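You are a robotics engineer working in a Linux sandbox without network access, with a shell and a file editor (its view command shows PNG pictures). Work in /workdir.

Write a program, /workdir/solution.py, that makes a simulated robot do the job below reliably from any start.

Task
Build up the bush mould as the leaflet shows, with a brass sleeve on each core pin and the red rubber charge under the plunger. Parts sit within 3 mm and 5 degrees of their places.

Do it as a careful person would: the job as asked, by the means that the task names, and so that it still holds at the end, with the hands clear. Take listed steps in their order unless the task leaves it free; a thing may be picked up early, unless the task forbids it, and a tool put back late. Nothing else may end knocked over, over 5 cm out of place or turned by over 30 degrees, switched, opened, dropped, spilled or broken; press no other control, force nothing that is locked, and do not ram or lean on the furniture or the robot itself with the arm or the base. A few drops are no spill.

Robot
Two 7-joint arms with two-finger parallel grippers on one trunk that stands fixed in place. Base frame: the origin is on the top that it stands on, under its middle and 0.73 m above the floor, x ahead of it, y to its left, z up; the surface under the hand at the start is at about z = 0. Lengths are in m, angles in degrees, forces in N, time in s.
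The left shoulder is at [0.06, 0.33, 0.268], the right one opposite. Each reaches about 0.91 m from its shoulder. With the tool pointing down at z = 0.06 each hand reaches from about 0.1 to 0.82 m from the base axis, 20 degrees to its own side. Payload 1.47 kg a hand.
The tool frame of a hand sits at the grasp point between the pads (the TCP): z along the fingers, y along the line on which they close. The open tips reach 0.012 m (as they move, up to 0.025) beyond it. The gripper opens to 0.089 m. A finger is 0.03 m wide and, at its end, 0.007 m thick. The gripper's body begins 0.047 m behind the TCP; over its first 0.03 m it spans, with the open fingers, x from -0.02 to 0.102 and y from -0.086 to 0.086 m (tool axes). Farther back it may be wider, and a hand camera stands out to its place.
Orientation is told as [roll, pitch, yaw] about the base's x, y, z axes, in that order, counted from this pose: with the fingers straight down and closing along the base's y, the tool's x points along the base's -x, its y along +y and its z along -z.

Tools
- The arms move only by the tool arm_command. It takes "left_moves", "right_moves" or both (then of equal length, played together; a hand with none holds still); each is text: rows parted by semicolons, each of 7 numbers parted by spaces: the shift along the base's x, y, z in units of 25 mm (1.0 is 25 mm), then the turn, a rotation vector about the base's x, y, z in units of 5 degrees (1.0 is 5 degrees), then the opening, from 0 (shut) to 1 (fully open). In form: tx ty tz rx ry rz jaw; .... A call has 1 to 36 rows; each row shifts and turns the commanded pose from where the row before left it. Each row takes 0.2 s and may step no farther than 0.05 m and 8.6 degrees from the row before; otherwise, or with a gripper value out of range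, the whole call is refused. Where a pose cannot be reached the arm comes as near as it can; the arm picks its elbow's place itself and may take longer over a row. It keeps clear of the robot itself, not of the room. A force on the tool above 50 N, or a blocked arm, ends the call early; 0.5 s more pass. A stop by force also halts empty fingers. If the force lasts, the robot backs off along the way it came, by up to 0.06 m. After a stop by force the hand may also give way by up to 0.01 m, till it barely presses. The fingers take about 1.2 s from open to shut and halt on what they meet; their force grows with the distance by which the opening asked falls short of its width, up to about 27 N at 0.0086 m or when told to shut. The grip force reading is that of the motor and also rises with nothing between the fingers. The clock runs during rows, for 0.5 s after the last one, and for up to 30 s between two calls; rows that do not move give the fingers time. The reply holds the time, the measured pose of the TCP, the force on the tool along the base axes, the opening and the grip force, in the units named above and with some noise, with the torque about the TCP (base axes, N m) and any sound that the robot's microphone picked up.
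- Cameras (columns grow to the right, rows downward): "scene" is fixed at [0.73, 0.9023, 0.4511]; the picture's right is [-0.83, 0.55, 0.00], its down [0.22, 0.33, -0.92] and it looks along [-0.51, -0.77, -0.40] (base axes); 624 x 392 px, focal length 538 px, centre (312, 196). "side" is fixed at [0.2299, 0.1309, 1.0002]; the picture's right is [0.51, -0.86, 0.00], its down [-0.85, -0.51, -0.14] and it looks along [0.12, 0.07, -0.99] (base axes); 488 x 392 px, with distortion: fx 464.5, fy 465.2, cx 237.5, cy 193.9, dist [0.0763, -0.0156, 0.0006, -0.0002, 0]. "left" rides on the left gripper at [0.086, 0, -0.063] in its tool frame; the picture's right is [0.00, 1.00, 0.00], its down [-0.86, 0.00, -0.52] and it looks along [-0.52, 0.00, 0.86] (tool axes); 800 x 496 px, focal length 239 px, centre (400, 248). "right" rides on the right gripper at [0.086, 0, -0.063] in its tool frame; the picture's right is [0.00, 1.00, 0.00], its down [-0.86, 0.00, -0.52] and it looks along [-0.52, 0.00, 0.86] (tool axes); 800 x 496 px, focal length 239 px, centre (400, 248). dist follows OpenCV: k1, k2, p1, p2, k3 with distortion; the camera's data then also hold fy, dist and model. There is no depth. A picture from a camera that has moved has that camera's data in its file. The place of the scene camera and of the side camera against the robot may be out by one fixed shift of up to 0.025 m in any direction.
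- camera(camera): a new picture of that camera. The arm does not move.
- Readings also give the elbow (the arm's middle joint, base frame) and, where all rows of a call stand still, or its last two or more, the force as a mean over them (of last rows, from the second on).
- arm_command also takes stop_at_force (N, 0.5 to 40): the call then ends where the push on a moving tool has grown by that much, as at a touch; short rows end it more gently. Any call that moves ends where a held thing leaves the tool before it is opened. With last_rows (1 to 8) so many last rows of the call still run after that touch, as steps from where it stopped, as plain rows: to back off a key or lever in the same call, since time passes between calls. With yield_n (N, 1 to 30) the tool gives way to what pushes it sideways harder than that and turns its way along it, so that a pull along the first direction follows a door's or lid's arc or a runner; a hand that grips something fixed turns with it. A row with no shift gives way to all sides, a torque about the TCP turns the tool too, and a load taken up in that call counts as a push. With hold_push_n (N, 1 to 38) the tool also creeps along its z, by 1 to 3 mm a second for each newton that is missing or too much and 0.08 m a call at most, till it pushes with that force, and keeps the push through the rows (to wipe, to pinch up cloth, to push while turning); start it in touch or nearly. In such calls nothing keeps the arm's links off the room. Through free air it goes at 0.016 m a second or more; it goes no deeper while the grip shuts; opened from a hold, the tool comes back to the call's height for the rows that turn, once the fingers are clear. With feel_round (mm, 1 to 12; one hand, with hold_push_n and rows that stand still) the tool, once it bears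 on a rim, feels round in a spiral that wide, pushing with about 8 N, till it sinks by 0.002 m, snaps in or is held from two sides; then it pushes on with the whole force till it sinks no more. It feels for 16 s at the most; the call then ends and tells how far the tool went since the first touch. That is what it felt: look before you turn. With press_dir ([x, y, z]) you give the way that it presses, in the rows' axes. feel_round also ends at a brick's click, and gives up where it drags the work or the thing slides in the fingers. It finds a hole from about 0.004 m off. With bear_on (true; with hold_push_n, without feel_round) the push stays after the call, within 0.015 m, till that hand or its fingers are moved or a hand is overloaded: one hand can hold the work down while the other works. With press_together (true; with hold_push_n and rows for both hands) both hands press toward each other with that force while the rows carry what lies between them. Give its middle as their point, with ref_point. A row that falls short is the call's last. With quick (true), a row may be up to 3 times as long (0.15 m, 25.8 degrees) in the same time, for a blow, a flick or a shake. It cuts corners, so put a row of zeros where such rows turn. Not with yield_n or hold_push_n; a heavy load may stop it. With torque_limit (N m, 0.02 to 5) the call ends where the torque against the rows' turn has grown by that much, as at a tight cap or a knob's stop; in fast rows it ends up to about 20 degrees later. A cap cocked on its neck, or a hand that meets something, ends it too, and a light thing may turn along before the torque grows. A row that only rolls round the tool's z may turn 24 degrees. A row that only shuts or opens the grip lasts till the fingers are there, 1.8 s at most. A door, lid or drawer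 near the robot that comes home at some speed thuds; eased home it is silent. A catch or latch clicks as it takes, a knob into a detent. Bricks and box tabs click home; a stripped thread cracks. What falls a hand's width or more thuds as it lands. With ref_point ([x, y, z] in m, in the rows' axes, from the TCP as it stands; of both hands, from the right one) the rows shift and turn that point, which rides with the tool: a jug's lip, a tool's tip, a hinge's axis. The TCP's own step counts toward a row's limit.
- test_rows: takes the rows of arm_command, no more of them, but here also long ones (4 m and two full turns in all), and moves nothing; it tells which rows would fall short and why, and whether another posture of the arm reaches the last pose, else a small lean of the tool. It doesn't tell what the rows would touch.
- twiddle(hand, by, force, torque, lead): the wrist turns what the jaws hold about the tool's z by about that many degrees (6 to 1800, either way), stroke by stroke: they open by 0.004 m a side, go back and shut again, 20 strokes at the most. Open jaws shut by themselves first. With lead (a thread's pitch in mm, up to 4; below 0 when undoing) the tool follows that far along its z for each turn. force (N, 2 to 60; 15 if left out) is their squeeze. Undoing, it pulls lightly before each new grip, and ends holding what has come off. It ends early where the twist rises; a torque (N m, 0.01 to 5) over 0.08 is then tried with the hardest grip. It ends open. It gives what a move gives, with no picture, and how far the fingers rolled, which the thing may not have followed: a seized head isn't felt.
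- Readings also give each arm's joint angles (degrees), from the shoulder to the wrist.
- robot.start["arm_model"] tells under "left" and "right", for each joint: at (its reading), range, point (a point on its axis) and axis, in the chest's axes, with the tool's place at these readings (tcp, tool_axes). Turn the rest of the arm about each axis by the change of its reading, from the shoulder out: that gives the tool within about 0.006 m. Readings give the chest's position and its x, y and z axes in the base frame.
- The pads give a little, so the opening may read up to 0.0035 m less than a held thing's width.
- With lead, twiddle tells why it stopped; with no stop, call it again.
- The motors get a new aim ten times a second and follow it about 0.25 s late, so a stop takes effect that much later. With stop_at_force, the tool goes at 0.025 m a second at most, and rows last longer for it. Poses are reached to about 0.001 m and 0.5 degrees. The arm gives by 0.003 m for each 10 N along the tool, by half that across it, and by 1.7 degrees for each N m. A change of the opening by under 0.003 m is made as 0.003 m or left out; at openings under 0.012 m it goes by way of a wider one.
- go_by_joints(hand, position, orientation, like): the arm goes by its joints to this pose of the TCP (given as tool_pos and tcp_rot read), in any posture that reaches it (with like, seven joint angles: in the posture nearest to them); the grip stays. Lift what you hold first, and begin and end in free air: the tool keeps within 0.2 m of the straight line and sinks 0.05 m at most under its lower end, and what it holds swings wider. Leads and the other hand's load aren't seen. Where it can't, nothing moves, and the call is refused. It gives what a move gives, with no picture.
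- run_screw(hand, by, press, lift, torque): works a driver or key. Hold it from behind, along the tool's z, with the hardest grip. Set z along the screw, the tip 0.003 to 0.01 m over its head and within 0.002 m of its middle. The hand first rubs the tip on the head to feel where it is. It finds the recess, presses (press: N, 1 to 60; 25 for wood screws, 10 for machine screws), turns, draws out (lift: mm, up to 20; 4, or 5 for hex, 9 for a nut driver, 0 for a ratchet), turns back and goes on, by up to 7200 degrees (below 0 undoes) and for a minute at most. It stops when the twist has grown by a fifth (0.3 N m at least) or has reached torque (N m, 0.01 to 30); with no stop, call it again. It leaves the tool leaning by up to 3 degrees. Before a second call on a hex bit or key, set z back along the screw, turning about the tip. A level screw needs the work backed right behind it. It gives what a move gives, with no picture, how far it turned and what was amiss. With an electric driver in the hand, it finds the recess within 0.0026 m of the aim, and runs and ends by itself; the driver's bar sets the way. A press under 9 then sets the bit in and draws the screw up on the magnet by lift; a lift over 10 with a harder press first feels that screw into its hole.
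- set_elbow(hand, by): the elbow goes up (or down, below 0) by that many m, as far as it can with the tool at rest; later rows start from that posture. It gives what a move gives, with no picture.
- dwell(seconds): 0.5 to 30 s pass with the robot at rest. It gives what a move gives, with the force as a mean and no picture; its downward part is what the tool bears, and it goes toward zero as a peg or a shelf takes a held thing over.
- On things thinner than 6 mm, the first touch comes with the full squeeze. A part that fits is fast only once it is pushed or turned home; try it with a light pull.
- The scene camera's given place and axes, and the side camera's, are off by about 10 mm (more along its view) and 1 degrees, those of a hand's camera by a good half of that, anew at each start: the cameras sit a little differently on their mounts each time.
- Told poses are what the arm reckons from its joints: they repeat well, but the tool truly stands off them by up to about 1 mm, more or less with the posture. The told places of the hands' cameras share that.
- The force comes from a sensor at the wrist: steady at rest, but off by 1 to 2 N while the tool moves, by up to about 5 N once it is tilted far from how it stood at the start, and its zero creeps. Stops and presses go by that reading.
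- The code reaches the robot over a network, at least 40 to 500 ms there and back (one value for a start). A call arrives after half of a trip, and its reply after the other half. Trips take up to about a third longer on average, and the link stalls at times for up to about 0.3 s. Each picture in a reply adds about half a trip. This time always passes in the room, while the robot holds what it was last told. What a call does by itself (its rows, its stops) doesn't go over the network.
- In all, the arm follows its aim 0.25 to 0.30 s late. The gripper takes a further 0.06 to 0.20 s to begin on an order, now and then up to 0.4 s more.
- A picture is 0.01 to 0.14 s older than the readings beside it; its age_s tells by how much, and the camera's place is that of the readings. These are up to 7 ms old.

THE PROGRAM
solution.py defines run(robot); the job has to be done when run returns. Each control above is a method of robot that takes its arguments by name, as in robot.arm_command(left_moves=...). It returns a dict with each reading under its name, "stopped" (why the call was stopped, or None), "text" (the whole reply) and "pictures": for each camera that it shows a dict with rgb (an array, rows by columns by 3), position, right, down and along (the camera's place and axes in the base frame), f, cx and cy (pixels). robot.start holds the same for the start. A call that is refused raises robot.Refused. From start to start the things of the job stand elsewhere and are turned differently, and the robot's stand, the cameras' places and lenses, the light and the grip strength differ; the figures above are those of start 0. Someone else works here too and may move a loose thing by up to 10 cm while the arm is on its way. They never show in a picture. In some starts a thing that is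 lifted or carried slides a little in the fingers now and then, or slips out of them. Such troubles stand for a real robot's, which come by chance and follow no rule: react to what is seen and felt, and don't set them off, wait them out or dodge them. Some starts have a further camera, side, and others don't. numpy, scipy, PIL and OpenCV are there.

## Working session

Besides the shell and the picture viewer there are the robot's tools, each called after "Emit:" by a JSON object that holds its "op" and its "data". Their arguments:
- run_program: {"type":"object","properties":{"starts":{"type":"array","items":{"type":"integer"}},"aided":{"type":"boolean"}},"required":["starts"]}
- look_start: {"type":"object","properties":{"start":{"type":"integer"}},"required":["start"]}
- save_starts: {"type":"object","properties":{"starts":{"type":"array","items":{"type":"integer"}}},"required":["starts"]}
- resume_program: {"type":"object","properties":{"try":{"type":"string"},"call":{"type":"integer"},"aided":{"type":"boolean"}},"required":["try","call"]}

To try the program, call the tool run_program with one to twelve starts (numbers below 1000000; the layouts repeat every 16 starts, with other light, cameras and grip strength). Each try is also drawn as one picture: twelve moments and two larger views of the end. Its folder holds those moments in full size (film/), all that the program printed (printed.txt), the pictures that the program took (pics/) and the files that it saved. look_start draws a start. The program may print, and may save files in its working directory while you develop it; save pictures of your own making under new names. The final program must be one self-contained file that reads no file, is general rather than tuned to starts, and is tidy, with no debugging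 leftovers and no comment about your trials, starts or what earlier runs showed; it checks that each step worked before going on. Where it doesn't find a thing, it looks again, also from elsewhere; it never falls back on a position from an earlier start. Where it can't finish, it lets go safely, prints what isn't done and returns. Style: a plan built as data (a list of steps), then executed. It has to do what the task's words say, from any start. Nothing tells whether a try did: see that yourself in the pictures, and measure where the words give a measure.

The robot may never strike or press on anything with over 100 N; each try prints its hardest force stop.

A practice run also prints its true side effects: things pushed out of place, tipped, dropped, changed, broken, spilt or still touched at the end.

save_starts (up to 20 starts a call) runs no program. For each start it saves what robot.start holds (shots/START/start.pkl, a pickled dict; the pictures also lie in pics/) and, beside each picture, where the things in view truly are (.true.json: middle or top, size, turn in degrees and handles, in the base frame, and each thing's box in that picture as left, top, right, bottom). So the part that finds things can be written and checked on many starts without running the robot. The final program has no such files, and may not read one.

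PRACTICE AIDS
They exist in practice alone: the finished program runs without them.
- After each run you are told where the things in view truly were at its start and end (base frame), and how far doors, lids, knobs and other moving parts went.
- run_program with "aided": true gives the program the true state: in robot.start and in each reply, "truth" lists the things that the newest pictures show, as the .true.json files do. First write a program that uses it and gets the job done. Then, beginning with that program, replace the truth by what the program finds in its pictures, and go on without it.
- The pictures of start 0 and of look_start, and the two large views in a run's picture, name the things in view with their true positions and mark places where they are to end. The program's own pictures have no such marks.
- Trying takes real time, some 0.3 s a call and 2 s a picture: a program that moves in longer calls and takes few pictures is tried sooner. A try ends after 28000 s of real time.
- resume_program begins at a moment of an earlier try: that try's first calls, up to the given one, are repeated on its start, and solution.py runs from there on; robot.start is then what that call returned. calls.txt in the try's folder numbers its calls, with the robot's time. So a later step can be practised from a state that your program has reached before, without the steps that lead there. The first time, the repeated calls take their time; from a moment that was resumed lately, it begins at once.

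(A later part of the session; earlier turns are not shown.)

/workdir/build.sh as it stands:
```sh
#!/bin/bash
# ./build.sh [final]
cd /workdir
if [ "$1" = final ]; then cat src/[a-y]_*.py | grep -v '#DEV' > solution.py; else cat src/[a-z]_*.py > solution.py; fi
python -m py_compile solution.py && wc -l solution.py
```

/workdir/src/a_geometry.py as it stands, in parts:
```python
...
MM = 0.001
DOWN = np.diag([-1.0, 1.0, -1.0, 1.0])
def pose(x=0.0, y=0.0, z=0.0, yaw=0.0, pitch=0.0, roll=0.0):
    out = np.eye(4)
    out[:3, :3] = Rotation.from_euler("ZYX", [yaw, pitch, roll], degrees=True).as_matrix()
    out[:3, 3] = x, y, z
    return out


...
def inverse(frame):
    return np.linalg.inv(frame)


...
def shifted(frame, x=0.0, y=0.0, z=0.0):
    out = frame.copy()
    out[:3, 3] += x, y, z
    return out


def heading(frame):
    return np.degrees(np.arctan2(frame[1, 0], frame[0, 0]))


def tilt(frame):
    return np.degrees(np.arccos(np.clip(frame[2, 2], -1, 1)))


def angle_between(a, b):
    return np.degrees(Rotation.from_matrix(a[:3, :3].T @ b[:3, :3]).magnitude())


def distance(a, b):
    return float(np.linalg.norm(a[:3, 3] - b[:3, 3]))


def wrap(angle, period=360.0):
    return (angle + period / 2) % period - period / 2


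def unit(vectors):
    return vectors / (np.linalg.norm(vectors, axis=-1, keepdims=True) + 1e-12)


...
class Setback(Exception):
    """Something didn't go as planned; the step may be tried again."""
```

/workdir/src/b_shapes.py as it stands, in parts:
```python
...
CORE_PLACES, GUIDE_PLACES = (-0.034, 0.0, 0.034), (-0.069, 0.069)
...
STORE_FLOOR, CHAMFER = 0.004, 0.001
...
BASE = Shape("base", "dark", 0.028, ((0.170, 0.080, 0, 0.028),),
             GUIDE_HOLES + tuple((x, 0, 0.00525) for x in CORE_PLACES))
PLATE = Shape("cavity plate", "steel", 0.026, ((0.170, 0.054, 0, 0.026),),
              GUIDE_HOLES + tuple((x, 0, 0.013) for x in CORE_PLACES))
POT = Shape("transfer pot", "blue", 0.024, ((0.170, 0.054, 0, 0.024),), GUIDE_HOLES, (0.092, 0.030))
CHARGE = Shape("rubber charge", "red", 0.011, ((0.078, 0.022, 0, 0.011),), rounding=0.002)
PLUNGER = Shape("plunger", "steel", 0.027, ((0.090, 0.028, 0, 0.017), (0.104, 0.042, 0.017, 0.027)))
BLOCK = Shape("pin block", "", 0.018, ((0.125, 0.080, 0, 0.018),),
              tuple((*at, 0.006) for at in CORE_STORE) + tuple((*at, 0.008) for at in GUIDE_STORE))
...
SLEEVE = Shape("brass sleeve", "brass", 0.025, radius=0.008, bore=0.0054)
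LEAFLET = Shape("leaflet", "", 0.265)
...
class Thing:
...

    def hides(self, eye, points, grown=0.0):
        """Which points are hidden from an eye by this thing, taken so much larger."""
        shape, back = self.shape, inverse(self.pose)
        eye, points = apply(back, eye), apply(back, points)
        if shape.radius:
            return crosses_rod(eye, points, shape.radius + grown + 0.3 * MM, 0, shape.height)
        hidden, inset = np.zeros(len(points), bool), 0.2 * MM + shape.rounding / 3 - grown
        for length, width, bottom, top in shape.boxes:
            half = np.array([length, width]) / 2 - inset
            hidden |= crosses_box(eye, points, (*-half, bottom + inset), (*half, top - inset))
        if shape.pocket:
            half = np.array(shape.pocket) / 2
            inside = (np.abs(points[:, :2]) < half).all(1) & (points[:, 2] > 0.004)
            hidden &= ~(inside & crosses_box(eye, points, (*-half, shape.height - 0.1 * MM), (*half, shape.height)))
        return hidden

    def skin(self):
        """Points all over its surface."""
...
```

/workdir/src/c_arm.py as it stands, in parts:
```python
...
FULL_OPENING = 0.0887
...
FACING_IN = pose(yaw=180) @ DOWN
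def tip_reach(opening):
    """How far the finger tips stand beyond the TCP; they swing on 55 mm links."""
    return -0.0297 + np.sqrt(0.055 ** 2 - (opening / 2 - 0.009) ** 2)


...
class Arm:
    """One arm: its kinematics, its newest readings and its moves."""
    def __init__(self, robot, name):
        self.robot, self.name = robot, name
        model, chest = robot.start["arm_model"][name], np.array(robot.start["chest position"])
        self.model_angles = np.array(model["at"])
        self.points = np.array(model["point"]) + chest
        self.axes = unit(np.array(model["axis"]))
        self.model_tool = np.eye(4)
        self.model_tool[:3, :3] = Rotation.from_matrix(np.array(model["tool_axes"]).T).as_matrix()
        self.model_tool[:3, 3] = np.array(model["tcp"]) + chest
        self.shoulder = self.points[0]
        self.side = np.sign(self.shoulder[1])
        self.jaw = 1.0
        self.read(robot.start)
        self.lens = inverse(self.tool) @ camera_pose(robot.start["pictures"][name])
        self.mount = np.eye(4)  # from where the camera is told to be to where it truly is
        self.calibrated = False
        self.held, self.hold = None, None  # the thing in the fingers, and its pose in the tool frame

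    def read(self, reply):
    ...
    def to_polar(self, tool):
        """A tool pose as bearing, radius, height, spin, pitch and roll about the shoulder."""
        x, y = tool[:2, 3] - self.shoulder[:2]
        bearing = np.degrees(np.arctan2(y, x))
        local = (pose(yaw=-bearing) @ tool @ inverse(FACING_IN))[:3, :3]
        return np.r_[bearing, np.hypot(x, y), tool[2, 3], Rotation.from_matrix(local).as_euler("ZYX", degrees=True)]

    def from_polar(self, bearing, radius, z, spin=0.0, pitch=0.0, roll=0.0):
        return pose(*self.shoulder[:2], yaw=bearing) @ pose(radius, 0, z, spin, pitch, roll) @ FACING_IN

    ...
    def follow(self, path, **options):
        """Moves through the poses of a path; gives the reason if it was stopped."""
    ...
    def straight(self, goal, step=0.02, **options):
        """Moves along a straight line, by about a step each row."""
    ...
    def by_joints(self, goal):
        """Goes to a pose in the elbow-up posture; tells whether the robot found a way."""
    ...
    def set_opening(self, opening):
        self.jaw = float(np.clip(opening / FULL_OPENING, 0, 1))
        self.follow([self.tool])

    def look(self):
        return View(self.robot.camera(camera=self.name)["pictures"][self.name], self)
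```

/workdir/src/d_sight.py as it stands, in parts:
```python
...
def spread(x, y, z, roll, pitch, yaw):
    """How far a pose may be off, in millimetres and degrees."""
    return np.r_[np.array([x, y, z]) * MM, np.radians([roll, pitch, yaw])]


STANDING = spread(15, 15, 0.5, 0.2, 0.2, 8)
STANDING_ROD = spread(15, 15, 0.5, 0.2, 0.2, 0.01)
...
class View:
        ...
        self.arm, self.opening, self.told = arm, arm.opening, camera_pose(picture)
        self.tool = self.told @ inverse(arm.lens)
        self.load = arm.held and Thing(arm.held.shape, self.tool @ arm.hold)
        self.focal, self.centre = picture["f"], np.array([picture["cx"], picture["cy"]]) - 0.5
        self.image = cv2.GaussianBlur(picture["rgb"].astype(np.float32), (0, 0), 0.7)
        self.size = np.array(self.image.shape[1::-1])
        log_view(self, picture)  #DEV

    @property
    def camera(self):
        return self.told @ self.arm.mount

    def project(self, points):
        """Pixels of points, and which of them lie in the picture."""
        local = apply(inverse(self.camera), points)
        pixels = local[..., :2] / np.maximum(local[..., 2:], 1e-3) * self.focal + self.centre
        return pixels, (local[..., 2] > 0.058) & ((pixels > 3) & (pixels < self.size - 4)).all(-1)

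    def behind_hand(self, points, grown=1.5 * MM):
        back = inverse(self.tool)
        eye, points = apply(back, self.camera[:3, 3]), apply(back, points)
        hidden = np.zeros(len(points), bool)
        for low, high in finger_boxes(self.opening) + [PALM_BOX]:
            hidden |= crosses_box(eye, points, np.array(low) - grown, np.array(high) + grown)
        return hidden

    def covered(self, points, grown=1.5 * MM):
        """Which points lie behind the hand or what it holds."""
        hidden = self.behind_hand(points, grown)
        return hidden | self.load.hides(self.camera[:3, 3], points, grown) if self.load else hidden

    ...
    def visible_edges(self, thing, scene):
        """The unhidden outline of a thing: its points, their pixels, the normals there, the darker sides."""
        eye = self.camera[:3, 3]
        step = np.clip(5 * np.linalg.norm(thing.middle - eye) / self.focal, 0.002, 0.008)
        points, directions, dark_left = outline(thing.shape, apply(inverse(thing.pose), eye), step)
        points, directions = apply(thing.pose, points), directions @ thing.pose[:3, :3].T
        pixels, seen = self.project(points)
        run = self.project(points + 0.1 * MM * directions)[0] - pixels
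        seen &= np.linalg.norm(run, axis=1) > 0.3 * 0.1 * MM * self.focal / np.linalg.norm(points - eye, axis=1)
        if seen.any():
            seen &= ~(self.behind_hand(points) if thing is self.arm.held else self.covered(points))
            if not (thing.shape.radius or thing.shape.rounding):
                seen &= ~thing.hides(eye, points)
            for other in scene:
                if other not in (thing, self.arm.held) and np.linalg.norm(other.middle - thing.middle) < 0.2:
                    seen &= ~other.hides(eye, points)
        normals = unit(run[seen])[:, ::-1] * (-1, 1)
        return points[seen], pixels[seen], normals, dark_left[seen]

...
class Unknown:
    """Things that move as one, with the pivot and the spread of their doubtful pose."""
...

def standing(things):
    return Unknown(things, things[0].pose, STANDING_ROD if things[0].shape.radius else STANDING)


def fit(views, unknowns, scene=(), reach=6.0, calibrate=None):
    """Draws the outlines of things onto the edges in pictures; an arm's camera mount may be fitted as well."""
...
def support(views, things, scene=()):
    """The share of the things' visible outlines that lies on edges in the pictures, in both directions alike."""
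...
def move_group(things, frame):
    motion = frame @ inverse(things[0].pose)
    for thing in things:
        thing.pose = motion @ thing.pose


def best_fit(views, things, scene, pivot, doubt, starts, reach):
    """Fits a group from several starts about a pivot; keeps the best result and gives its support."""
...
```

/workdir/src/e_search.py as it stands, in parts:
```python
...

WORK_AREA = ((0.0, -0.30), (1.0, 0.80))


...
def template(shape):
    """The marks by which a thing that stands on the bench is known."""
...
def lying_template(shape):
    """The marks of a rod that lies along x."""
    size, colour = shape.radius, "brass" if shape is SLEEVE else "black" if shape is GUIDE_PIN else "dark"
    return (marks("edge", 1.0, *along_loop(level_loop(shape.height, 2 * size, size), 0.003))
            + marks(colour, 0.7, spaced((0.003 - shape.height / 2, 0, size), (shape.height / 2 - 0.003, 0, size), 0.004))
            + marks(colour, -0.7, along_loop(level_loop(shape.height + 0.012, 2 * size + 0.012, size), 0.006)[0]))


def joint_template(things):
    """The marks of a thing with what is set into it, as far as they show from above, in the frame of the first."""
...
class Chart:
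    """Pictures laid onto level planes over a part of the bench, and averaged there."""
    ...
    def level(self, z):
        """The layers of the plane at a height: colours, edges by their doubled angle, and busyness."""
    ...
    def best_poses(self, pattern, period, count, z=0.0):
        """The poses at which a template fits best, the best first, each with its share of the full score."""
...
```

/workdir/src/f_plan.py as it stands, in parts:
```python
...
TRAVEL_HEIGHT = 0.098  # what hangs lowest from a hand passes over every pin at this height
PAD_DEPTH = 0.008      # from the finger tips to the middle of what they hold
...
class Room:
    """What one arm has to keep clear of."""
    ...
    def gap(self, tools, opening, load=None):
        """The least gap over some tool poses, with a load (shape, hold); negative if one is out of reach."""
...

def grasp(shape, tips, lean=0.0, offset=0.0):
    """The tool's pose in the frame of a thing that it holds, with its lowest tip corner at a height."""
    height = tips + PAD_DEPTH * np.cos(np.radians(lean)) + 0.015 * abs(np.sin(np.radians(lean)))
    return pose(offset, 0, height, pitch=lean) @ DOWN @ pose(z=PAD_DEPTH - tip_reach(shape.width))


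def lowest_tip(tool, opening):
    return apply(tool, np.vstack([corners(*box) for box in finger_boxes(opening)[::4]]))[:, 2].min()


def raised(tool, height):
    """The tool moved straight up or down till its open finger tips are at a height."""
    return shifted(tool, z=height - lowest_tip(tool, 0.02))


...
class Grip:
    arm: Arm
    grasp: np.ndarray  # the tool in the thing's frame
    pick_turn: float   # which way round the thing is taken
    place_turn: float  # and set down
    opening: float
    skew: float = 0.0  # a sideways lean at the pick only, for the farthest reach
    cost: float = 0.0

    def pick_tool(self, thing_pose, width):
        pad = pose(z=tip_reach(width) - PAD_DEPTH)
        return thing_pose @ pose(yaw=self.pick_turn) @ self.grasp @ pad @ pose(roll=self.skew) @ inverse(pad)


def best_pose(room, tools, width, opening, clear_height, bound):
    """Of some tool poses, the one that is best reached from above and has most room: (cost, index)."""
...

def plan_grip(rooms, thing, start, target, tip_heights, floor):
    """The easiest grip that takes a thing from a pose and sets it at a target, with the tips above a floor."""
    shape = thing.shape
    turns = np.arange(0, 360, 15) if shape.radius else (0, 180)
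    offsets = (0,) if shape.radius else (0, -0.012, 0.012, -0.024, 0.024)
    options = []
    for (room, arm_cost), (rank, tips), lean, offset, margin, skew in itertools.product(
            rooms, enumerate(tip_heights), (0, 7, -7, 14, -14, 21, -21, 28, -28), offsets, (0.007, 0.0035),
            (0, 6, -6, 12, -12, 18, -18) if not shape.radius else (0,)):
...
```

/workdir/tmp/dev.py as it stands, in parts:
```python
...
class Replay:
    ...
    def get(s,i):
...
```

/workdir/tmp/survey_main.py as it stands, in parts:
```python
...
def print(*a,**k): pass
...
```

```bash
cd /workdir; cp src/g_job.py tmp/g_job_old.py; rm src/g_job.py
python - <<'E'
import re
p='src/f_plan.py'; s=open(p).read()
s=s.replace('''    pick_turn: float   # which way round the thing is taken
    place_turn: float  # and set down
    opening: float
''','''    turn: float        # which way round the thing is taken
    opening: float
''').replace("pose(yaw=self.pick_turn)","pose(yaw=self.turn)")
s=s[:s.index("def plan_grip")]+'''def turns_of(shape):
    return np.arange(0, 360, 15) if shape.radius else (0, 180)


def best_place(room, shape, tool, target, floor, bound=20.0):
    """Which way round a thing, held by a tool pose in its frame, is best set at a target: (cost, turn)."""
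    places = [target @ pose(yaw=turn) @ tool for turn in turns_of(shape)]
    places = [shifted(place, z=max(0, floor + 0.005 - lowest_tip(place, shape.width))) for place in places]
    cost, index = best_pose(room, places, shape.width, shape.width + 0.008, max(TRAVEL_HEIGHT - target[2, 3], 0.04), bound)
    return cost, None if index is None else turns_of(shape)[index]


def plan_grip(rooms, thing, target, tip_heights, floor):
    """The easiest grip that takes a thing and sets it at a target, with the tips above a floor."""
    shape, turns = thing.shape, turns_of(thing.shape)
    offsets = (0,) if shape.radius else (0, -0.012, 0.012, -0.024, 0.024)
    options = []
    for (room, arm_cost), (rank, tips), lean, offset, margin, skew in itertools.product(
            rooms, enumerate(tip_heights), (0, 7, -7, 14, -14, 21, -21, 28, -28), offsets, (0.007, 0.0035),
            (0, 6, -6, 12, -12, 18, -18) if not shape.radius else (0,)):
        if not (skew and (offset or rank or margin < 0.005)):
            cost = (arm_cost + 0.8 * rank + (lean / 16) ** 2 + (offset / 0.014) ** 2 + 0.6 * (margin < 0.005)
                    + 2 * bool(skew) + (skew / 9) ** 2)
            options.append((cost, room, grasp(shape, tips, lean, offset), shape.width + 2 * margin, skew))
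    best = None
    for cost, room, tool, opening, skew in sorted(options, key=lambda option: option[0]):
        bound = (best.cost if best else 20.0) - cost
        if bound <= 0:
            break
        picks = [Grip(room.arm, tool, turn, opening, skew).pick_tool(thing) for turn in turns]
        pick_cost, pick = best_pose(room, picks, shape.width, opening, max(TRAVEL_HEIGHT - thing.pose[2, 3], 0.04), bound)
        if pick is not None:
            place_cost, turn = best_place(room, shape, tool, target, floor, bound - pick_cost)
            if turn is not None:
                best = Grip(room.arm, tool, turns[pick], opening, skew, cost + pick_cost + place_cost)
    return best


'''
s=s.replace('''    def pick_tool(self, thing_pose, width):
        pad = pose(z=tip_reach(width) - PAD_DEPTH)
        return thing_pose @ pose(yaw=self.turn) @ self.grasp @ pad @ pose(roll=self.skew) @ inverse(pad)
''','''    def pick_tool(self, thing):
        pads = pad_frame(thing.shape)
        return thing.pose @ pose(yaw=self.turn) @ self.grasp @ pads @ pose(roll=self.skew) @ inverse(pads)
''')
s=s.replace('''def grasp(shape, tips, lean=0.0, offset=0.0):''','''def pad_frame(shape):
    """The middle of the pads in the tool frame, when they hold a shape."""
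    return pose(z=tip_reach(shape.width) - PAD_DEPTH)


def grasp(shape, tips, lean=0.0, offset=0.0):''')
s=s.replace("@ DOWN @ pose(z=PAD_DEPTH - tip_reach(shape.width))","@ DOWN @ inverse(pad_frame(shape))")
open(p,'w').write(s)

p='src/d_sight.py'; s=open(p).read()
s=s.replace("seen &= ~(self.behind_hand(points) if thing is self.arm.held else self.covered(points))","seen &= ~(self.behind_hand(points, -0.5 * MM) if thing is self.arm.held else self.covered(points))")
s=s.replace('''def standing(things):
    return Unknown(things, things[0].pose, STANDING_ROD if things[0].shape.radius else STANDING)
''','''def resting(things):
    """The doubt about a group that rests on something level."""
    root = things[0]
    return Unknown(things, pose(*root.middle[:2], root.pose[2, 3], heading(root.pose)),
                   STANDING_ROD if root.shape.radius and root.upright else STANDING)
''')
s=s.rstrip()+'''


def fit_resting(views, things, scene, starts, reach=4.0):
    """Fits a group by moving it along the level face that it rests on; gives its support."""
    before, doubt = things[0].pose, resting(things)
    share = best_fit(views, things, scene, doubt.pivot, doubt.spread, starts, reach)
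    after = things[0].pose @ inverse(before) @ doubt.pivot
    move_group(things, pose(*after[:2, 3], doubt.pivot[2, 3], heading(after)) @ inverse(doubt.pivot) @ before)
    return share


'''
open(p,'w').write(s)

p='src/b_shapes.py'; s=open(p).read()
s=s.replace('''    def hides(self, eye''','''    @property
    def upright(self):
        return tilt(self.pose) < 20

    def hides(self, eye''')
open(p,'w').write(s)
E
cat > src/g_bench.py <<'E'
# ---------------------------------------------------------------------------------------------------
# Keeping track of the things
# ---------------------------------------------------------------------------------------------------

SURE, LIKELY = 0.66, 0.42  # support that settles a pose, and support that will do where nothing fits better
FOUND = 0.3                # support times template score that a thing needs at a new place
STAY = [pose()]
NUDGES = STAY + [pose(x, y) for x, y in ((0.005, 0), (-0.005, 0), (0, 0.005), (0, -0.005))]


def period_of(thing):
    """By how much a thing has to turn on the bench to look the same again; 0 if it always does."""
    return 0 if thing.shape.radius and thing.upright else 360 if thing.shape in (BLOCK, LEAFLET) else 180


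def lying(shape):
    return pose(z=shape.radius, yaw=90, roll=90) @ pose(z=-shape.height / 2)


class Bench:
    """What is known of the things, and how pictures bring that up to date."""

    def __init__(self):
        self.base, self.block, self.leaflet = (Thing(shape, pose()) for shape in (BASE, BLOCK, LEAFLET))
        self.things = [self.base, self.block, self.leaflet]
        self.things += [Thing(shape, pose()) for shape in (POT, PLATE, CHARGE, PLUNGER, SLEEVE, SLEEVE, SLEEVE)]
        self.things += [Thing(shape, pose(*at, STORE_FLOOR), self.block)
                        for shape, store in ((CORE_PIN, CORE_STORE), (GUIDE_PIN, GUIDE_STORE)) for at in store]
        self.missing = [thing for thing in self.things if not thing.holder]

    @property
    def scene(self):
        return [thing for thing in self.things if (thing.holder or thing) not in self.missing]

    def group(self, thing):
        """A thing's holder, or itself, with all that is set into it."""
        root = thing.holder or thing
        return [root] + [other for other in self.things if other.holder is root]

    def lose(self, thing):
        root = thing.holder or thing
        if root not in self.missing:
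            self.missing.append(root)

    def candidates(self, views, chart, thing, count, starts=STAY, fallen=False):
        """Where on the bench a thing's group shows best: (merit, support, pose), the best first."""
        things = self.group(thing)
        root, before = things[0], things[0].pose
        postures = [pose()] + ([lying(root.shape)] if fallen and root.shape.radius else [])
        scene = [other for other in self.scene if other not in things] + things
        found = []
        for posture in postures:
            move_group(things, posture)
            pattern = joint_template(things) if root.upright else lying_template(root.shape)
            for frame, score in chart.best_poses(pattern, period_of(root), count):
                move_group(things, frame @ posture)
                share = fit_resting(views, things, scene, starts, 3.0 if len(views) > 3 else 4.0)
                if all(np.linalg.norm(root.middle - other.middle) > 0.014 for other in scene if other not in things):
                    found.append((share * score, share, root.pose))
        move_group(things, before)
        return sorted(found, key=lambda entry: -entry[0])

    def observe(self, thing, views, within=0.13, fallen=False):
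        """Finds a thing's group at its last place or near it; tells how far it has moved, or None."""
        things = self.group(thing)
        root, before, middle = things[0], things[0].pose, things[0].middle
        for starts in (STAY, NUDGES):
            move_group(things, before)
            share = fit_resting(views, things, self.scene, starts)
            if share >= SURE:
                break
        else:
            log("   doubt", root.shape.name, share, show(root.pose))  #DEV
            chart = Chart(views, (middle[:2] - within, middle[:2] + within), 0.0015 if root.shape.radius else 0.002)
            found = self.candidates(views, chart, root, 4, NUDGES, fallen)
            log("   search", [(round(float(m), 2), round(s, 2), show(f)) for m, s, f in found[:2]])  #DEV
            if found and found[0][0] > FOUND and found[0][1] > share + 0.08:
                move_group(things, found[0][2])
            elif share < LIKELY:
                move_group(things, before)
                return None
        turn = heading(root.pose) - heading(before)
        if root.upright:
            least = wrap(turn, period_of(root)) if period_of(root) else 0.0
            move_group(things, root.pose @ pose(yaw=least - turn))
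        if root in self.missing:
            self.missing.remove(root)
        moved = np.linalg.norm(root.middle - middle) + np.radians(angle_between(root.pose, before)) * root.shape.length / 2
        log("seen", root.shape.name, share, show(root.pose), "moved %.1f" % (moved * 1000))  #DEV
        return moved

    def deviation(self, thing, views):
        """How a part that is set into the mould stands against its place: (pose, support)."""
        place = thing.pose
        doubt = spread(0.5, 0.5, 4, 0.5, 0.5, 0.01) if thing.shape.radius else spread(3, 3, 1.5, 1.5, 1.5, 3)
        share = best_fit(views, [thing], self.scene, place, doubt, STAY, 5.0)
        seen, thing.pose = thing.pose, place
        return inverse(place) @ seen, share


E
cat > src/h_hands.py <<'E'
# ---------------------------------------------------------------------------------------------------
# Moving about and looking
# ---------------------------------------------------------------------------------------------------

# Tool poses about the shoulder: bearing, radius, height, spin, pitch
TOUR = [(-45, 0.27, 0.33, 0, 0), (10, 0.27, 0.33, 0, 0), (25, 0.45, 0.33, 0, -15), (-10, 0.52, 0.33, 0, -15),
        (-42, 0.55, 0.33, 0, -15), (-40, 0.48, 0.33, -90, 0), (-5, 0.45, 0.33, -90, 0), (5, 0.45, 0.33, 90, 0),
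        (-30, 0.48, 0.33, 90, 0)]
PARKED = {"left": (65, 0.30, 0.40), "right": (-15, 0.26, 0.40)}

# Tool poses about a place that is looked at: spin, height, sideways shift
ALL_ROUND = ((0, 0.16, 0), (-100, 0.13, 0), (-50, 0.075, 0), (40, 0.13, 0), (110, 0.075, 0))
FROM_THREE_SIDES = ((0, 0.16, 0.06), (-90, 0.14, -0.06), (90, 0.14, -0.06))


class Hands:
    """Both arms, one of them at work, and their ways about the bench."""

    def __init__(self, robot, bench):
        self.arms = self.left, self.right = Arm(robot, "left"), Arm(robot, "right")
        self.arm, self.bench = self.left, bench

    def room(self, arm, without=None):
        return Room(arm, self.arms, [thing for thing in self.bench.scene if thing not in (without, arm.held)])

    def route(self, goal):
        arm = self.arm
        return self.room(arm).route(goal, max(arm.opening, arm.jaw * FULL_OPENING), arm.load)

    def go(self, goal):
        """Takes the hand at work along a free route to a pose."""
        path = self.route(goal)
        if path is None:
            raise Setback("there is no free route")
        if self.arm.follow(path) or distance(self.arm.tool, goal) > 0.004 or angle_between(self.arm.tool, goal) > 2.5:
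            raise Setback("the hand didn't get where it was sent")

    def creep(self, goal, step=0.005):
        """A straight move that ends at the first touch."""
        if self.arm.straight(goal, step, stop_at_force=5):
            raise Setback("something is in the way")

    def align(self, goal):
        """Brings the tool closely to a pose; it comes in the same way each time, so that the joints' play repeats."""
        arm = self.arm
        away = shifted(goal, *1.2 * MM * unit(np.cross((0, 0, 1), goal[:3, 3] - arm.shoulder))[:2], 3 * MM)
        for _ in range(3):
            if np.linalg.norm((arm.tool - goal)[:2, 3]) < 0.45 * MM and angle_between(arm.tool, goal) < 0.6:
                return
            if arm.follow([away, away, goal]):
                raise Setback("something is in the way")

    def rise(self):
        """Lifts the hand straight up till it and its load are clear of everything on the bench."""
        arm = self.arm
        lowest = lowest_tip(arm.tool, 0.02)
        if arm.held:
            lowest = min(lowest, Thing(arm.held.shape, arm.tool @ arm.hold).skin()[:, 2].min())
        if lowest < TRAVEL_HEIGHT - 0.003:
            start, count = arm.tool, int((TRAVEL_HEIGHT - lowest) / 0.015) + 1
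            rises = np.r_[0.002, 0.006, np.linspace(0.012, max(TRAVEL_HEIGHT - lowest, 0.012), count)]
            if arm.follow([shifted(start, z=rise) for rise in rises]):
                raise Setback("the hand was stopped on its way up")

    def park(self):
        self.go(self.arm.from_polar(*PARKED[self.arm.name]))

    def engage(self, arm):
        """Makes an arm the one at work, with the other one out of the way."""
        if arm is not self.arm:
            self.park()
            self.arm = arm

    def unfold(self):
        """Brings both arms from wherever they stand into their elbow-up postures."""
        for arm in (self.right, self.left):
            arm.jaw = 0.15
            arm.straight(shifted(arm.tool, z=max(0.38 - arm.tool[2, 3], 0)))
        self.right.by_joints(self.right.from_polar(*PARKED["right"]))
        self.left.by_joints(self.left.from_polar(*TOUR[0]))

    def tour(self, turned=0.0):
        """Pictures of the whole bench."""
        if not self.arm.held:
            self.engage(self.left)
        views = []
        for bearing, *rest in TOUR:
            tool = self.arm.from_polar(self.arm.side * (bearing + turned), *rest)
            if self.route(tool):
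                self.go(tool)
                views.append(self.arm.look())
        if len(views) < 2:
            raise Setback("the bench can't be looked over")
        return views

    def views_of(self, place, stops):
        """Pictures of a place from above, from as near to some stops as the arm can come."""
        arm, room, views = self.arm, self.room(self.arm), []
        bearing = arm.to_polar(pose(*place) @ DOWN)[0]
        for spin, height, side in stops:
            for rise, lean in itertools.product((0, 0.06, 0.14), (0, -15, 15, -30, 30)):
                tool = pose(*place, bearing, lean) @ pose(0, 0, height + rise, spin) @ FACING_IN @ pose(-0.02, side)
                if (lowest_tip(tool, 0.02) > TRAVEL_HEIGHT + 0.04 * bool(arm.held)
                        and room.gap([tool], arm.jaw * FULL_OPENING, arm.load) > 0.015 and self.route(tool)):
                    self.go(tool)
                    views.append(arm.look())
                    break
        return views

    def survey(self):
        """Finds all things, and roughly how the left camera sits; what isn't plain to see stays missing."""
        bench, views = self.bench, self.tour()
        rough = Chart(views, WORK_AREA, 0.005)
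        marks = [Thing(shape, rough.best_poses(template(shape), 180, 1)[0][0]) for shape in (BASE, POT)]
        fit(views, [resting([mark]) for mark in marks], (), 10, self.left)
        charts = Chart(views, WORK_AREA, 0.0025), Chart(views, LEAFLET_AREA, 0.004)
        for thing in list(bench.missing):
            found = bench.candidates(views, charts[thing is bench.leaflet], thing, 5 if thing.shape.radius else 3)
            log("found", thing.shape.name, show(found[0][2]), [round(float(entry[0]), 2) for entry in found])  #DEV
            if found:
                move_group(bench.group(thing), found[0][2])
                if found[0][0] > FOUND or thing is bench.leaflet:
                    bench.missing.remove(thing)

    def calibrate(self):
        """Finds how the camera of the arm at work sits, from pictures of the mould from all round."""
        arm, bench = self.arm, self.bench
        things, arm.jaw = bench.group(bench.base), 0.6
        top = max(thing.pose[2, 3] + thing.shape.height for thing in things)
        views = self.views_of((*bench.base.pose[:2, 3], top), ALL_ROUND)
        if len(views) < 3:
            raise Setback("the mould can't be looked at from all round")
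        known, mount, results = bench.base.pose, arm.mount, []
        for shift in [np.zeros(3), *0.012 * np.eye(3), *-0.012 * np.eye(3)]:
            arm.mount = mount @ pose(*shift)
            move_group(things, known)
            for reach in (10, 3):
                fit(views, [resting(things)], bench.scene, reach, arm)
            results.append((np.median([support([view], things, bench.scene) for view in views]), arm.mount, bench.base.pose))
            log("calibrate", arm.name, show(arm.mount), show(bench.base.pose), [round(support([view], things, bench.scene), 2) for view in views])  #DEV
            if results[-1][0] > SURE:
                break
        share, arm.mount, seen = max(results, key=lambda result: result[0])
        if share < LIKELY:
            arm.mount = mount
            move_group(things, known)
            bench.lose(bench.base)
            raise Setback("the mould isn't where it was")
        move_group(things, pose(*seen[:2, 3], 0, heading(seen)))
        arm.calibrated = True

    def find_near(self, thing):
        """Looks round a thing's last place; tells whether it is there."""
        views = self.views_of((*thing.middle[:2], 0.02), FROM_THREE_SIDES)
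        return bool(views) and self.bench.observe(thing, views, 0.2, fallen=True) is not None

    def seek(self, thing):
        """Looks for a missing thing round its last place, then all over the bench."""
        if self.find_near(thing):
            return
        for turned in (0, -12):
            views = self.tour(turned)
            for *_, frame in self.bench.candidates(views, Chart(views, WORK_AREA, 0.0025), thing, 5, fallen=True)[:3]:
                move_group(self.bench.group(thing), frame)
                if self.find_near(thing):
                    return
        raise Setback(f"the {thing.shape.name} can't be found")


E
cat > src/i_job.py <<'E'
# ---------------------------------------------------------------------------------------------------
# The plan, and how it is carried out
# ---------------------------------------------------------------------------------------------------

@dataclass(frozen=True)
class Step:
    title: str
    shape: Shape
    x: float      # its place along the base
    seat: float   # the height of its underside once it is home
    mouth: float  # the height of its underside when it first meets the mould
    floor: float  # the height of the face that the fingers have to stay above
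    tips: tuple   # how far down the part the fingers may reach, the best first


PLAN = ([Step(f"core pin {n}", CORE_PIN, x, 0.010, 0.028, 0.028, (0.027,)) for n, x in enumerate(CORE_PLACES, 1)]
        + [Step(f"sleeve {n}", SLEEVE, x, 0.028, 0.053, 0.028, (0.009, 0.013)) for n, x in enumerate(CORE_PLACES, 1)]
        + [Step(f"guide pin {n}", GUIDE_PIN, x, 0.010, 0.028, 0.028, (0.044,)) for n, x in enumerate(GUIDE_PLACES, 1)]
        + [Step("cavity plate", PLATE, 0, 0.028, 0.074, 0.028, (0.009, 0.014)),
           Step("transfer pot", POT, 0, 0.054, 0.074, 0.054, (0.008, 0.013)),
           Step("rubber charge", CHARGE, 0, 0.060, 0.078, 0.078, (0.005,)),
           Step("plunger", PLUNGER, 0, 0.071, 0.078, 0.078, (0.014,))])
ATTEMPTS = 8

# How far a part may sit from where the fingers took it: just gripped, firmly held, and after sliding
GRIPPED = spread(1.5, 1.2, 0.3, 0.5, 0.2, 1)
FIRM = spread(0.4, 0.8, 0.4, 0.5, 0.5, 0.7)
LOOSE = spread(4, 0.8, 4, 0.7, 8, 0.7)
SLIDES = [pose(x, 0, z, pitch=pitch) for x, z, pitch in
          ((0, 0, 0), (0, 0, 0.004), (0, 0, 0.008), (0, 0, -0.004), (0.005, 0, 0), (-0.005, 0, 0), (0, 0, 10), (0, 0, -10))]


class Job:
    def __init__(self, robot):
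        self.bench = Bench()
        self.hands = Hands(robot, self.bench)
        self.built = {}

    def target(self, step):
        return self.bench.base.pose @ pose(step.x, 0, step.seat)

    def expect(self, thing, views, within):
        """Makes sure that a thing is still about where it was."""
        moved = self.bench.observe(thing, views)
        if moved is None:
            self.bench.lose(thing)
        if moved is None or moved > within:
            raise Setback(f"the {(thing.holder or thing).shape.name} isn't where it was")

    # ---- taking a part ----

    def choose(self, step):
        """The next part for a step, and the grip to take it with."""
        hands, bench = self.hands, self.bench
        parts = [thing for thing in bench.scene if thing.shape is step.shape and thing.holder is not bench.base]
        for thing in sorted(parts, key=lambda thing: distance(thing.pose, bench.base.pose)):
            rooms = [(hands.room(arm, thing), 0.0 if arm is hands.arm else 1.2) for arm in hands.arms]
            grip = thing.upright and plan_grip(rooms, thing, self.target(step), step.tips, step.floor)
            if grip:
                log("grip", grip.arm.name, grip.cost, show(grip.grasp @ DOWN), grip.turn, grip.opening, grip.skew)  #DEV
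                return thing, grip
        raise Setback("there is no way to grip it")

    def take(self, thing, grip):
        """Comes down over a part, looking at it twice, grips it and lifts it."""
        hands, arm, shape = self.hands, grip.arm, thing.shape
        hands.engage(arm)
        if not arm.calibrated:
            hands.calibrate()
        arm.jaw = grip.opening / FULL_OPENING
        top = thing.skin()[:, 2].max()
        hands.go(raised(grip.pick_tool(thing), max(TRAVEL_HEIGHT, top + 0.03)))
        self.expect(thing, [arm.look()], 0.008)
        hands.creep(raised(grip.pick_tool(thing), top + 0.012))
        self.expect(thing, [arm.look()], 0.005)
        pick = grip.pick_tool(thing)
        if hands.room(arm, thing).gap([pick], grip.opening) <= 0:
            raise Setback("there is no room for the hand")
        hands.align(shifted(pick, z=arm.tool[2, 3] - pick[2, 3]))
        hands.creep(pick, 0.003)
        log("at pick", show(inverse(pick) @ arm.tool))  #DEV
        arm.set_opening(0)
        thing.holder, arm.held = None, thing
        arm.hold = arm.firm_hold = centred_hold(shape, inverse(thing.pose @ pose(yaw=grip.turn)) @ arm.tool)
        self.check_hold(arm.look(), GRIPPED)
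        arm.firm_hold = arm.hold
        hands.rise()

    def check_hold(self, view, doubt=FIRM):
        """Measures how the part sits in the fingers, and whether it has slid."""
        arm = self.hands.arm
        thing, pivot = arm.held, view.tool @ pad_frame(arm.held.shape)
        if not arm.grips:
            raise Setback("the part isn't in the fingers")
        results = []
        for limits, starts, handicap in ((doubt, STAY, 0.0), (LOOSE, SLIDES, 0.12)):
            thing.pose = view.tool @ arm.firm_hold
            share = best_fit([view], [thing], (), pivot, limits, starts, 4.0)
            results.append((share - handicap, inverse(view.tool) @ thing.pose))
        log("hold", *[(round(s, 2), show(inverse(pad_frame(thing.shape)) @ h @ inverse(arm.firm_hold) @ pad_frame(thing.shape))) for s, h in results])  #DEV
        arm.hold = max(results, key=lambda result: result[0])[1]
        if arm.hold is results[1][1]:
            log("SLID")  #DEV
            arm.firm_hold = arm.hold
        view.load = Thing(thing.shape, view.tool @ arm.hold)
        log_hold(view)  #DEV

    # ---- setting it in ----

    def bring(self, step):
        """Carries the held part to just over its place, looking at the mould on the way; gives the seated tool pose."""
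        hands, base = self.hands, self.bench.base
        arm, shape = hands.arm, step.shape
        turn = best_place(hands.room(arm), shape, inverse(arm.hold), self.target(step), step.floor)[1]
        if turn is None:
            raise Setback("it can't be set in as it is held")

        def tool_at(height):
            return shifted(self.target(step), z=height - step.seat) @ pose(yaw=turn) @ inverse(arm.hold)

        high, views = max(TRAVEL_HEIGHT, step.mouth + 0.025), []
        hides_mould = shape.length > 0.1
        for side in (0.09, -0.09) if hides_mould else (0,):
            stops = (shifted(tool_at(high) @ pose(y=side), z=rise) for rise in (0, 0.05, 0.1))
            stop = next(filter(hands.route, stops), None)
            if stop is not None:
                hands.go(stop)
                views.append(arm.look())
                self.check_hold(views[-1])
        if not views:
            raise Setback("the mould can't be looked at")
        self.expect(base, views, 0.008)
        if hides_mould:
            hands.go(tool_at(high))
        hands.creep(tool_at(step.mouth + 0.012))
        view = arm.look()
        self.check_hold(view)
        if not hides_mould:
            self.expect(base, [view], 0.004)
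        hands.creep(tool_at(step.mouth + 0.003), 0.003)
        hands.align(tool_at(step.mouth + 0.003))
        log("at mouth", show(inverse(tool_at(step.mouth + 0.003)) @ arm.tool))  #DEV
        return tool_at(step.seat)

    def push_home(self, step, seated):
        """Lowers the held part till it is seated, or as far as the fingers can go with it."""
        arm = self.hands.arm
        deepest = shifted(seated, z=max(-0.008, step.floor + 0.002 - lowest_tip(seated, arm.opening)))
        home = max(seated[2, 3], deepest[2, 3])
        for force in (8, 8, None, 12, 16):
            if force:
                arm.straight(shifted(arm.tool, z=deepest[2, 3] - arm.tool[2, 3]), 0.0015, stop_at_force=force)
            else:
                arm.follow([arm.tool], hold_push_n=8, feel_round=3, press_dir=[0, 0, -1])
            log("underside at", force, (arm.tool @ arm.hold)[2, 3].round(4))  #DEV
            if not arm.grips:
                raise Setback("the part isn't in the fingers")
            if arm.tool[2, 3] < home + 0.003:
                return
        raise Setback("it doesn't go in")

    def set_in(self, step):
        hands, bench = self.hands, self.bench
        arm, thing = hands.arm, hands.arm.held
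        self.push_home(step, self.bring(step))
        self.expect(bench.base, [arm.look()], 0.003)
        log("before release", show(inverse(self.target(step)) @ arm.tool @ arm.hold))  #DEV
        arm.release()
        thing.pose, thing.holder = self.target(step), bench.base
        self.built[step] = thing
        hands.creep(raised(arm.tool, max(step.seat + step.shape.height, step.floor) + 0.025))
        views = [arm.look()]
        bench.observe(bench.base, views)
        off, share = bench.deviation(thing, views)
        log("placed", show(off), share)  #DEV
        hands.rise()

    # ---- the whole job ----

    def take_stock(self):
        """Gets the hand clear after a setback, and looks for whatever is missing."""
        hands, arm = self.hands, self.hands.arm
        if arm.held and not arm.grips:
            arm.held.pose = shifted(arm.tool, z=-arm.tool[2, 3]) @ inverse(arm.tool) @ arm.tool @ arm.hold
            self.bench.lose(arm.held)
            arm.release()
        hands.rise()
        while self.bench.missing:
            hands.seek(self.bench.missing[0])

    def carry_out(self, step):
        """Tries a step till it is done; tells whether it is."""
        for _ in range(ATTEMPTS):
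            try:
                self.take_stock()
                if step in self.built:
                    return True
                if not self.hands.arm.held:
                    self.take(*self.choose(step))
                self.set_in(step)
            except Setback as setback:
                print(f"{step.title}: {setback}")
                log("SETBACK", setback)  #DEV
                if "found" in str(setback) or "no way" in str(setback): break  #DEV
        return False


def run(robot):
    job = Job(robot)
    start_log(job)  #DEV
    job.hands.unfold()
    job.hands.survey()
    for step in PLAN:
        log("====", step.title)  #DEV
        if not job.carry_out(step):
            print("not done:", step.title)
            break
    job.hands.park()
E
python - <<'E'
p='/workdir/src/c_arm.py'; s=open(p).read()
s=s.replace('''        self.held, self.hold = None, None  # the thing in the fingers, and its pose in the tool frame
''','''        self.held = None       # the thing in the fingers
        self.hold = None       # its pose in the tool frame, as last seen
        self.firm_hold = None  # and as it was gripped, or after it last slid

    @property
    def load(self):
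        return self.held and (self.held.shape, self.hold)

    @property
    def grips(self):
        """Whether the fingers stand as far apart as the held thing is wide."""
        return abs(self.opening - self.held.shape.width + 0.001) < 0.0035
''')
s=s.replace('''    def look(self):''','''    def release(self):
        self.held, width = None, self.held.shape.width
        self.set_opening(max(width, self.opening) + 0.008)

    def look(self):''')
open(p,'w').write(s)
p='/workdir/src/e_search.py'; s=open(p).read()
s=s.replace("WORK_AREA = ((0.0, -0.30), (1.0, 0.80))","WORK_AREA = ((0.0, -0.30), (1.0, 0.80))\nLEAFLET_AREA = ((0.2, -0.6), (1.1, 0.6))")
open(p,'w').write(s)
p='/workdir/src/f_plan.py'; s=open(p).read()
s=s.replace('''def lowest_tip(tool''','''def centred_hold(shape, tool):
    """A thing's pose in the tool frame once the fingers, at a pose in its frame, have shut and drawn it between them."""
    x, _, z = (tool @ pad_frame(shape))[:3, 3]
    lean = np.degrees(np.arctan2(-tool[0, 2], -tool[2, 2]))
    return pad_frame(shape) @ inverse(pose(x, 0, z, pitch=lean) @ DOWN)


def lowest_tip(tool''')
open(p,'w').write(s)
E
cat > src/z_dev.py <<'E'


import pickle, time, traceback
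LOG = {"job": None, "views": [], "file": None, "truth": None, "last": {}}
TRUE_NAMES = {"mould base": "base", "mould plunger": "plunger", "mould leaflet": "leaflet"}


def show(frame):
    import warnings; warnings.simplefilter("ignore")
    return "(%.1f %.1f %.1f | %.1f %.1f %.1f)" % (*frame[:3, 3] * 1000, *Rotation.from_matrix(frame[:3, :3]).as_euler("ZYX", degrees=True))


def log(*words):
    if LOG["file"] is None:
        LOG["file"] = open("log.txt", "w")
    LOG["file"].write(" ".join("%.2f" % w if isinstance(w, float) and abs(w) > .1 else str(w) for w in words) + "\n")
    LOG["file"].flush()


def start_log(job):
    LOG["job"] = job


def log_reply(arm, reply):
    log("    %.1f %s %s F%s T%s w%.1f g%.0f j%s %s" % (reply["time_s"], arm.name[0], show(arm.tool @ DOWN), arm.force.round(1).tolist(),
        np.round(reply[arm.name + "_ft_torque"], 2).tolist(), arm.opening * 1000, arm.squeeze, arm.angles[[2, 3, 6]].round().astype(int).tolist(), (reply["stopped"] or "")[:160]))
    sounds = [l for l in reply.get("text", "").splitlines() if "sound" in l.lower() or "heard" in l.lower()]
    if sounds: log("SOUND", sounds)
    if reply["stopped"] and "as much as was asked" not in reply["stopped"]: log("STOPPED", reply["stopped"][:200])


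def true_things():
    truth = LOG["truth"] or []
    return truth.get("things", []) if isinstance(truth, dict) else truth


def log_hold(view):
    near = [t for t in true_things() if TRUE_NAMES.get(t["name"], t["name"]) == view.load.shape.name]
    if near:
        t = min(near, key=lambda t: np.linalg.norm(np.array(t["centre"]) - view.load.middle))
        log("   true-est", ((np.array(t["centre"]) - view.load.middle) @ view.tool[:3, :3] * 1000).round(1).tolist(), "tilt true", t["tilt"], "est %.1f" % tilt(view.load.pose))


def log_view(view, picture):
    job = LOG["job"]
    index = len(LOG["views"])
    LOG["views"].append(dict(pic={k: v for k, v in picture.items() if k != "rgb"}, arm=view.arm.name, lens=view.arm.lens, mount=view.arm.mount, opening=view.opening,
                             scene=[(t.shape.name, t.pose, t.holder and t.holder.shape.name, t is view.arm.held) for t in job.bench.scene], hold=view.arm.hold, firm=view.arm.firm_hold, truth=true_things()))
    log("    view", index)
    pickle.dump(LOG["views"], open("views.pkl", "wb"))


class Spy:
    def __init__(self, robot):
        self.robot = robot

    def __getattr__(self, name):
        return getattr(self.robot, name)

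    def camera(self, **args):
        reply = self.robot.camera(**args)
        LOG["truth"] = reply.get("truth")
        return reply


real_run = run


def run(robot):
    try:
        real_run(Spy(robot))
    except Exception:
        log(traceback.format_exc())
        print(traceback.format_exc()[-300:])
E
sed -i 's#\[a-f\]_\*#[a-g]_*#' tmp/dev.py; ./build.sh
```

```text
1574 solution.py
```

```bash
cd /workdir; python - <<'E'
p='/workdir/src/i_job.py'; s=open(p).read()
s=s.replace('''            arm.held.pose = shifted(arm.tool, z=-arm.tool[2, 3]) @ inverse(arm.tool) @ arm.tool @ arm.hold
''','''            arm.held.pose = pose(*arm.tool[:2, 3], 0, heading(arm.tool))
''')
s=s.replace('''        thing.holder, arm.held = None, thing
''','''        thing.holder, arm.held = None, thing
        if not arm.grips:
            arm.release()
            self.bench.lose(thing)
            raise Setback("the grip missed")
''')
s=s.replace('''        return False


def run''','''        return step in self.built


def run''')
open(p,'w').write(s)
p='/workdir/src/c_arm.py'; s=open(p).read()
s=s.replace("self.set_opening(max(width, self.opening) + 0.008)","self.set_opening(max(width + 0.008, self.opening))")
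open(p,'w').write(s)
E
./build.sh
```

```text
1578 solution.py
```

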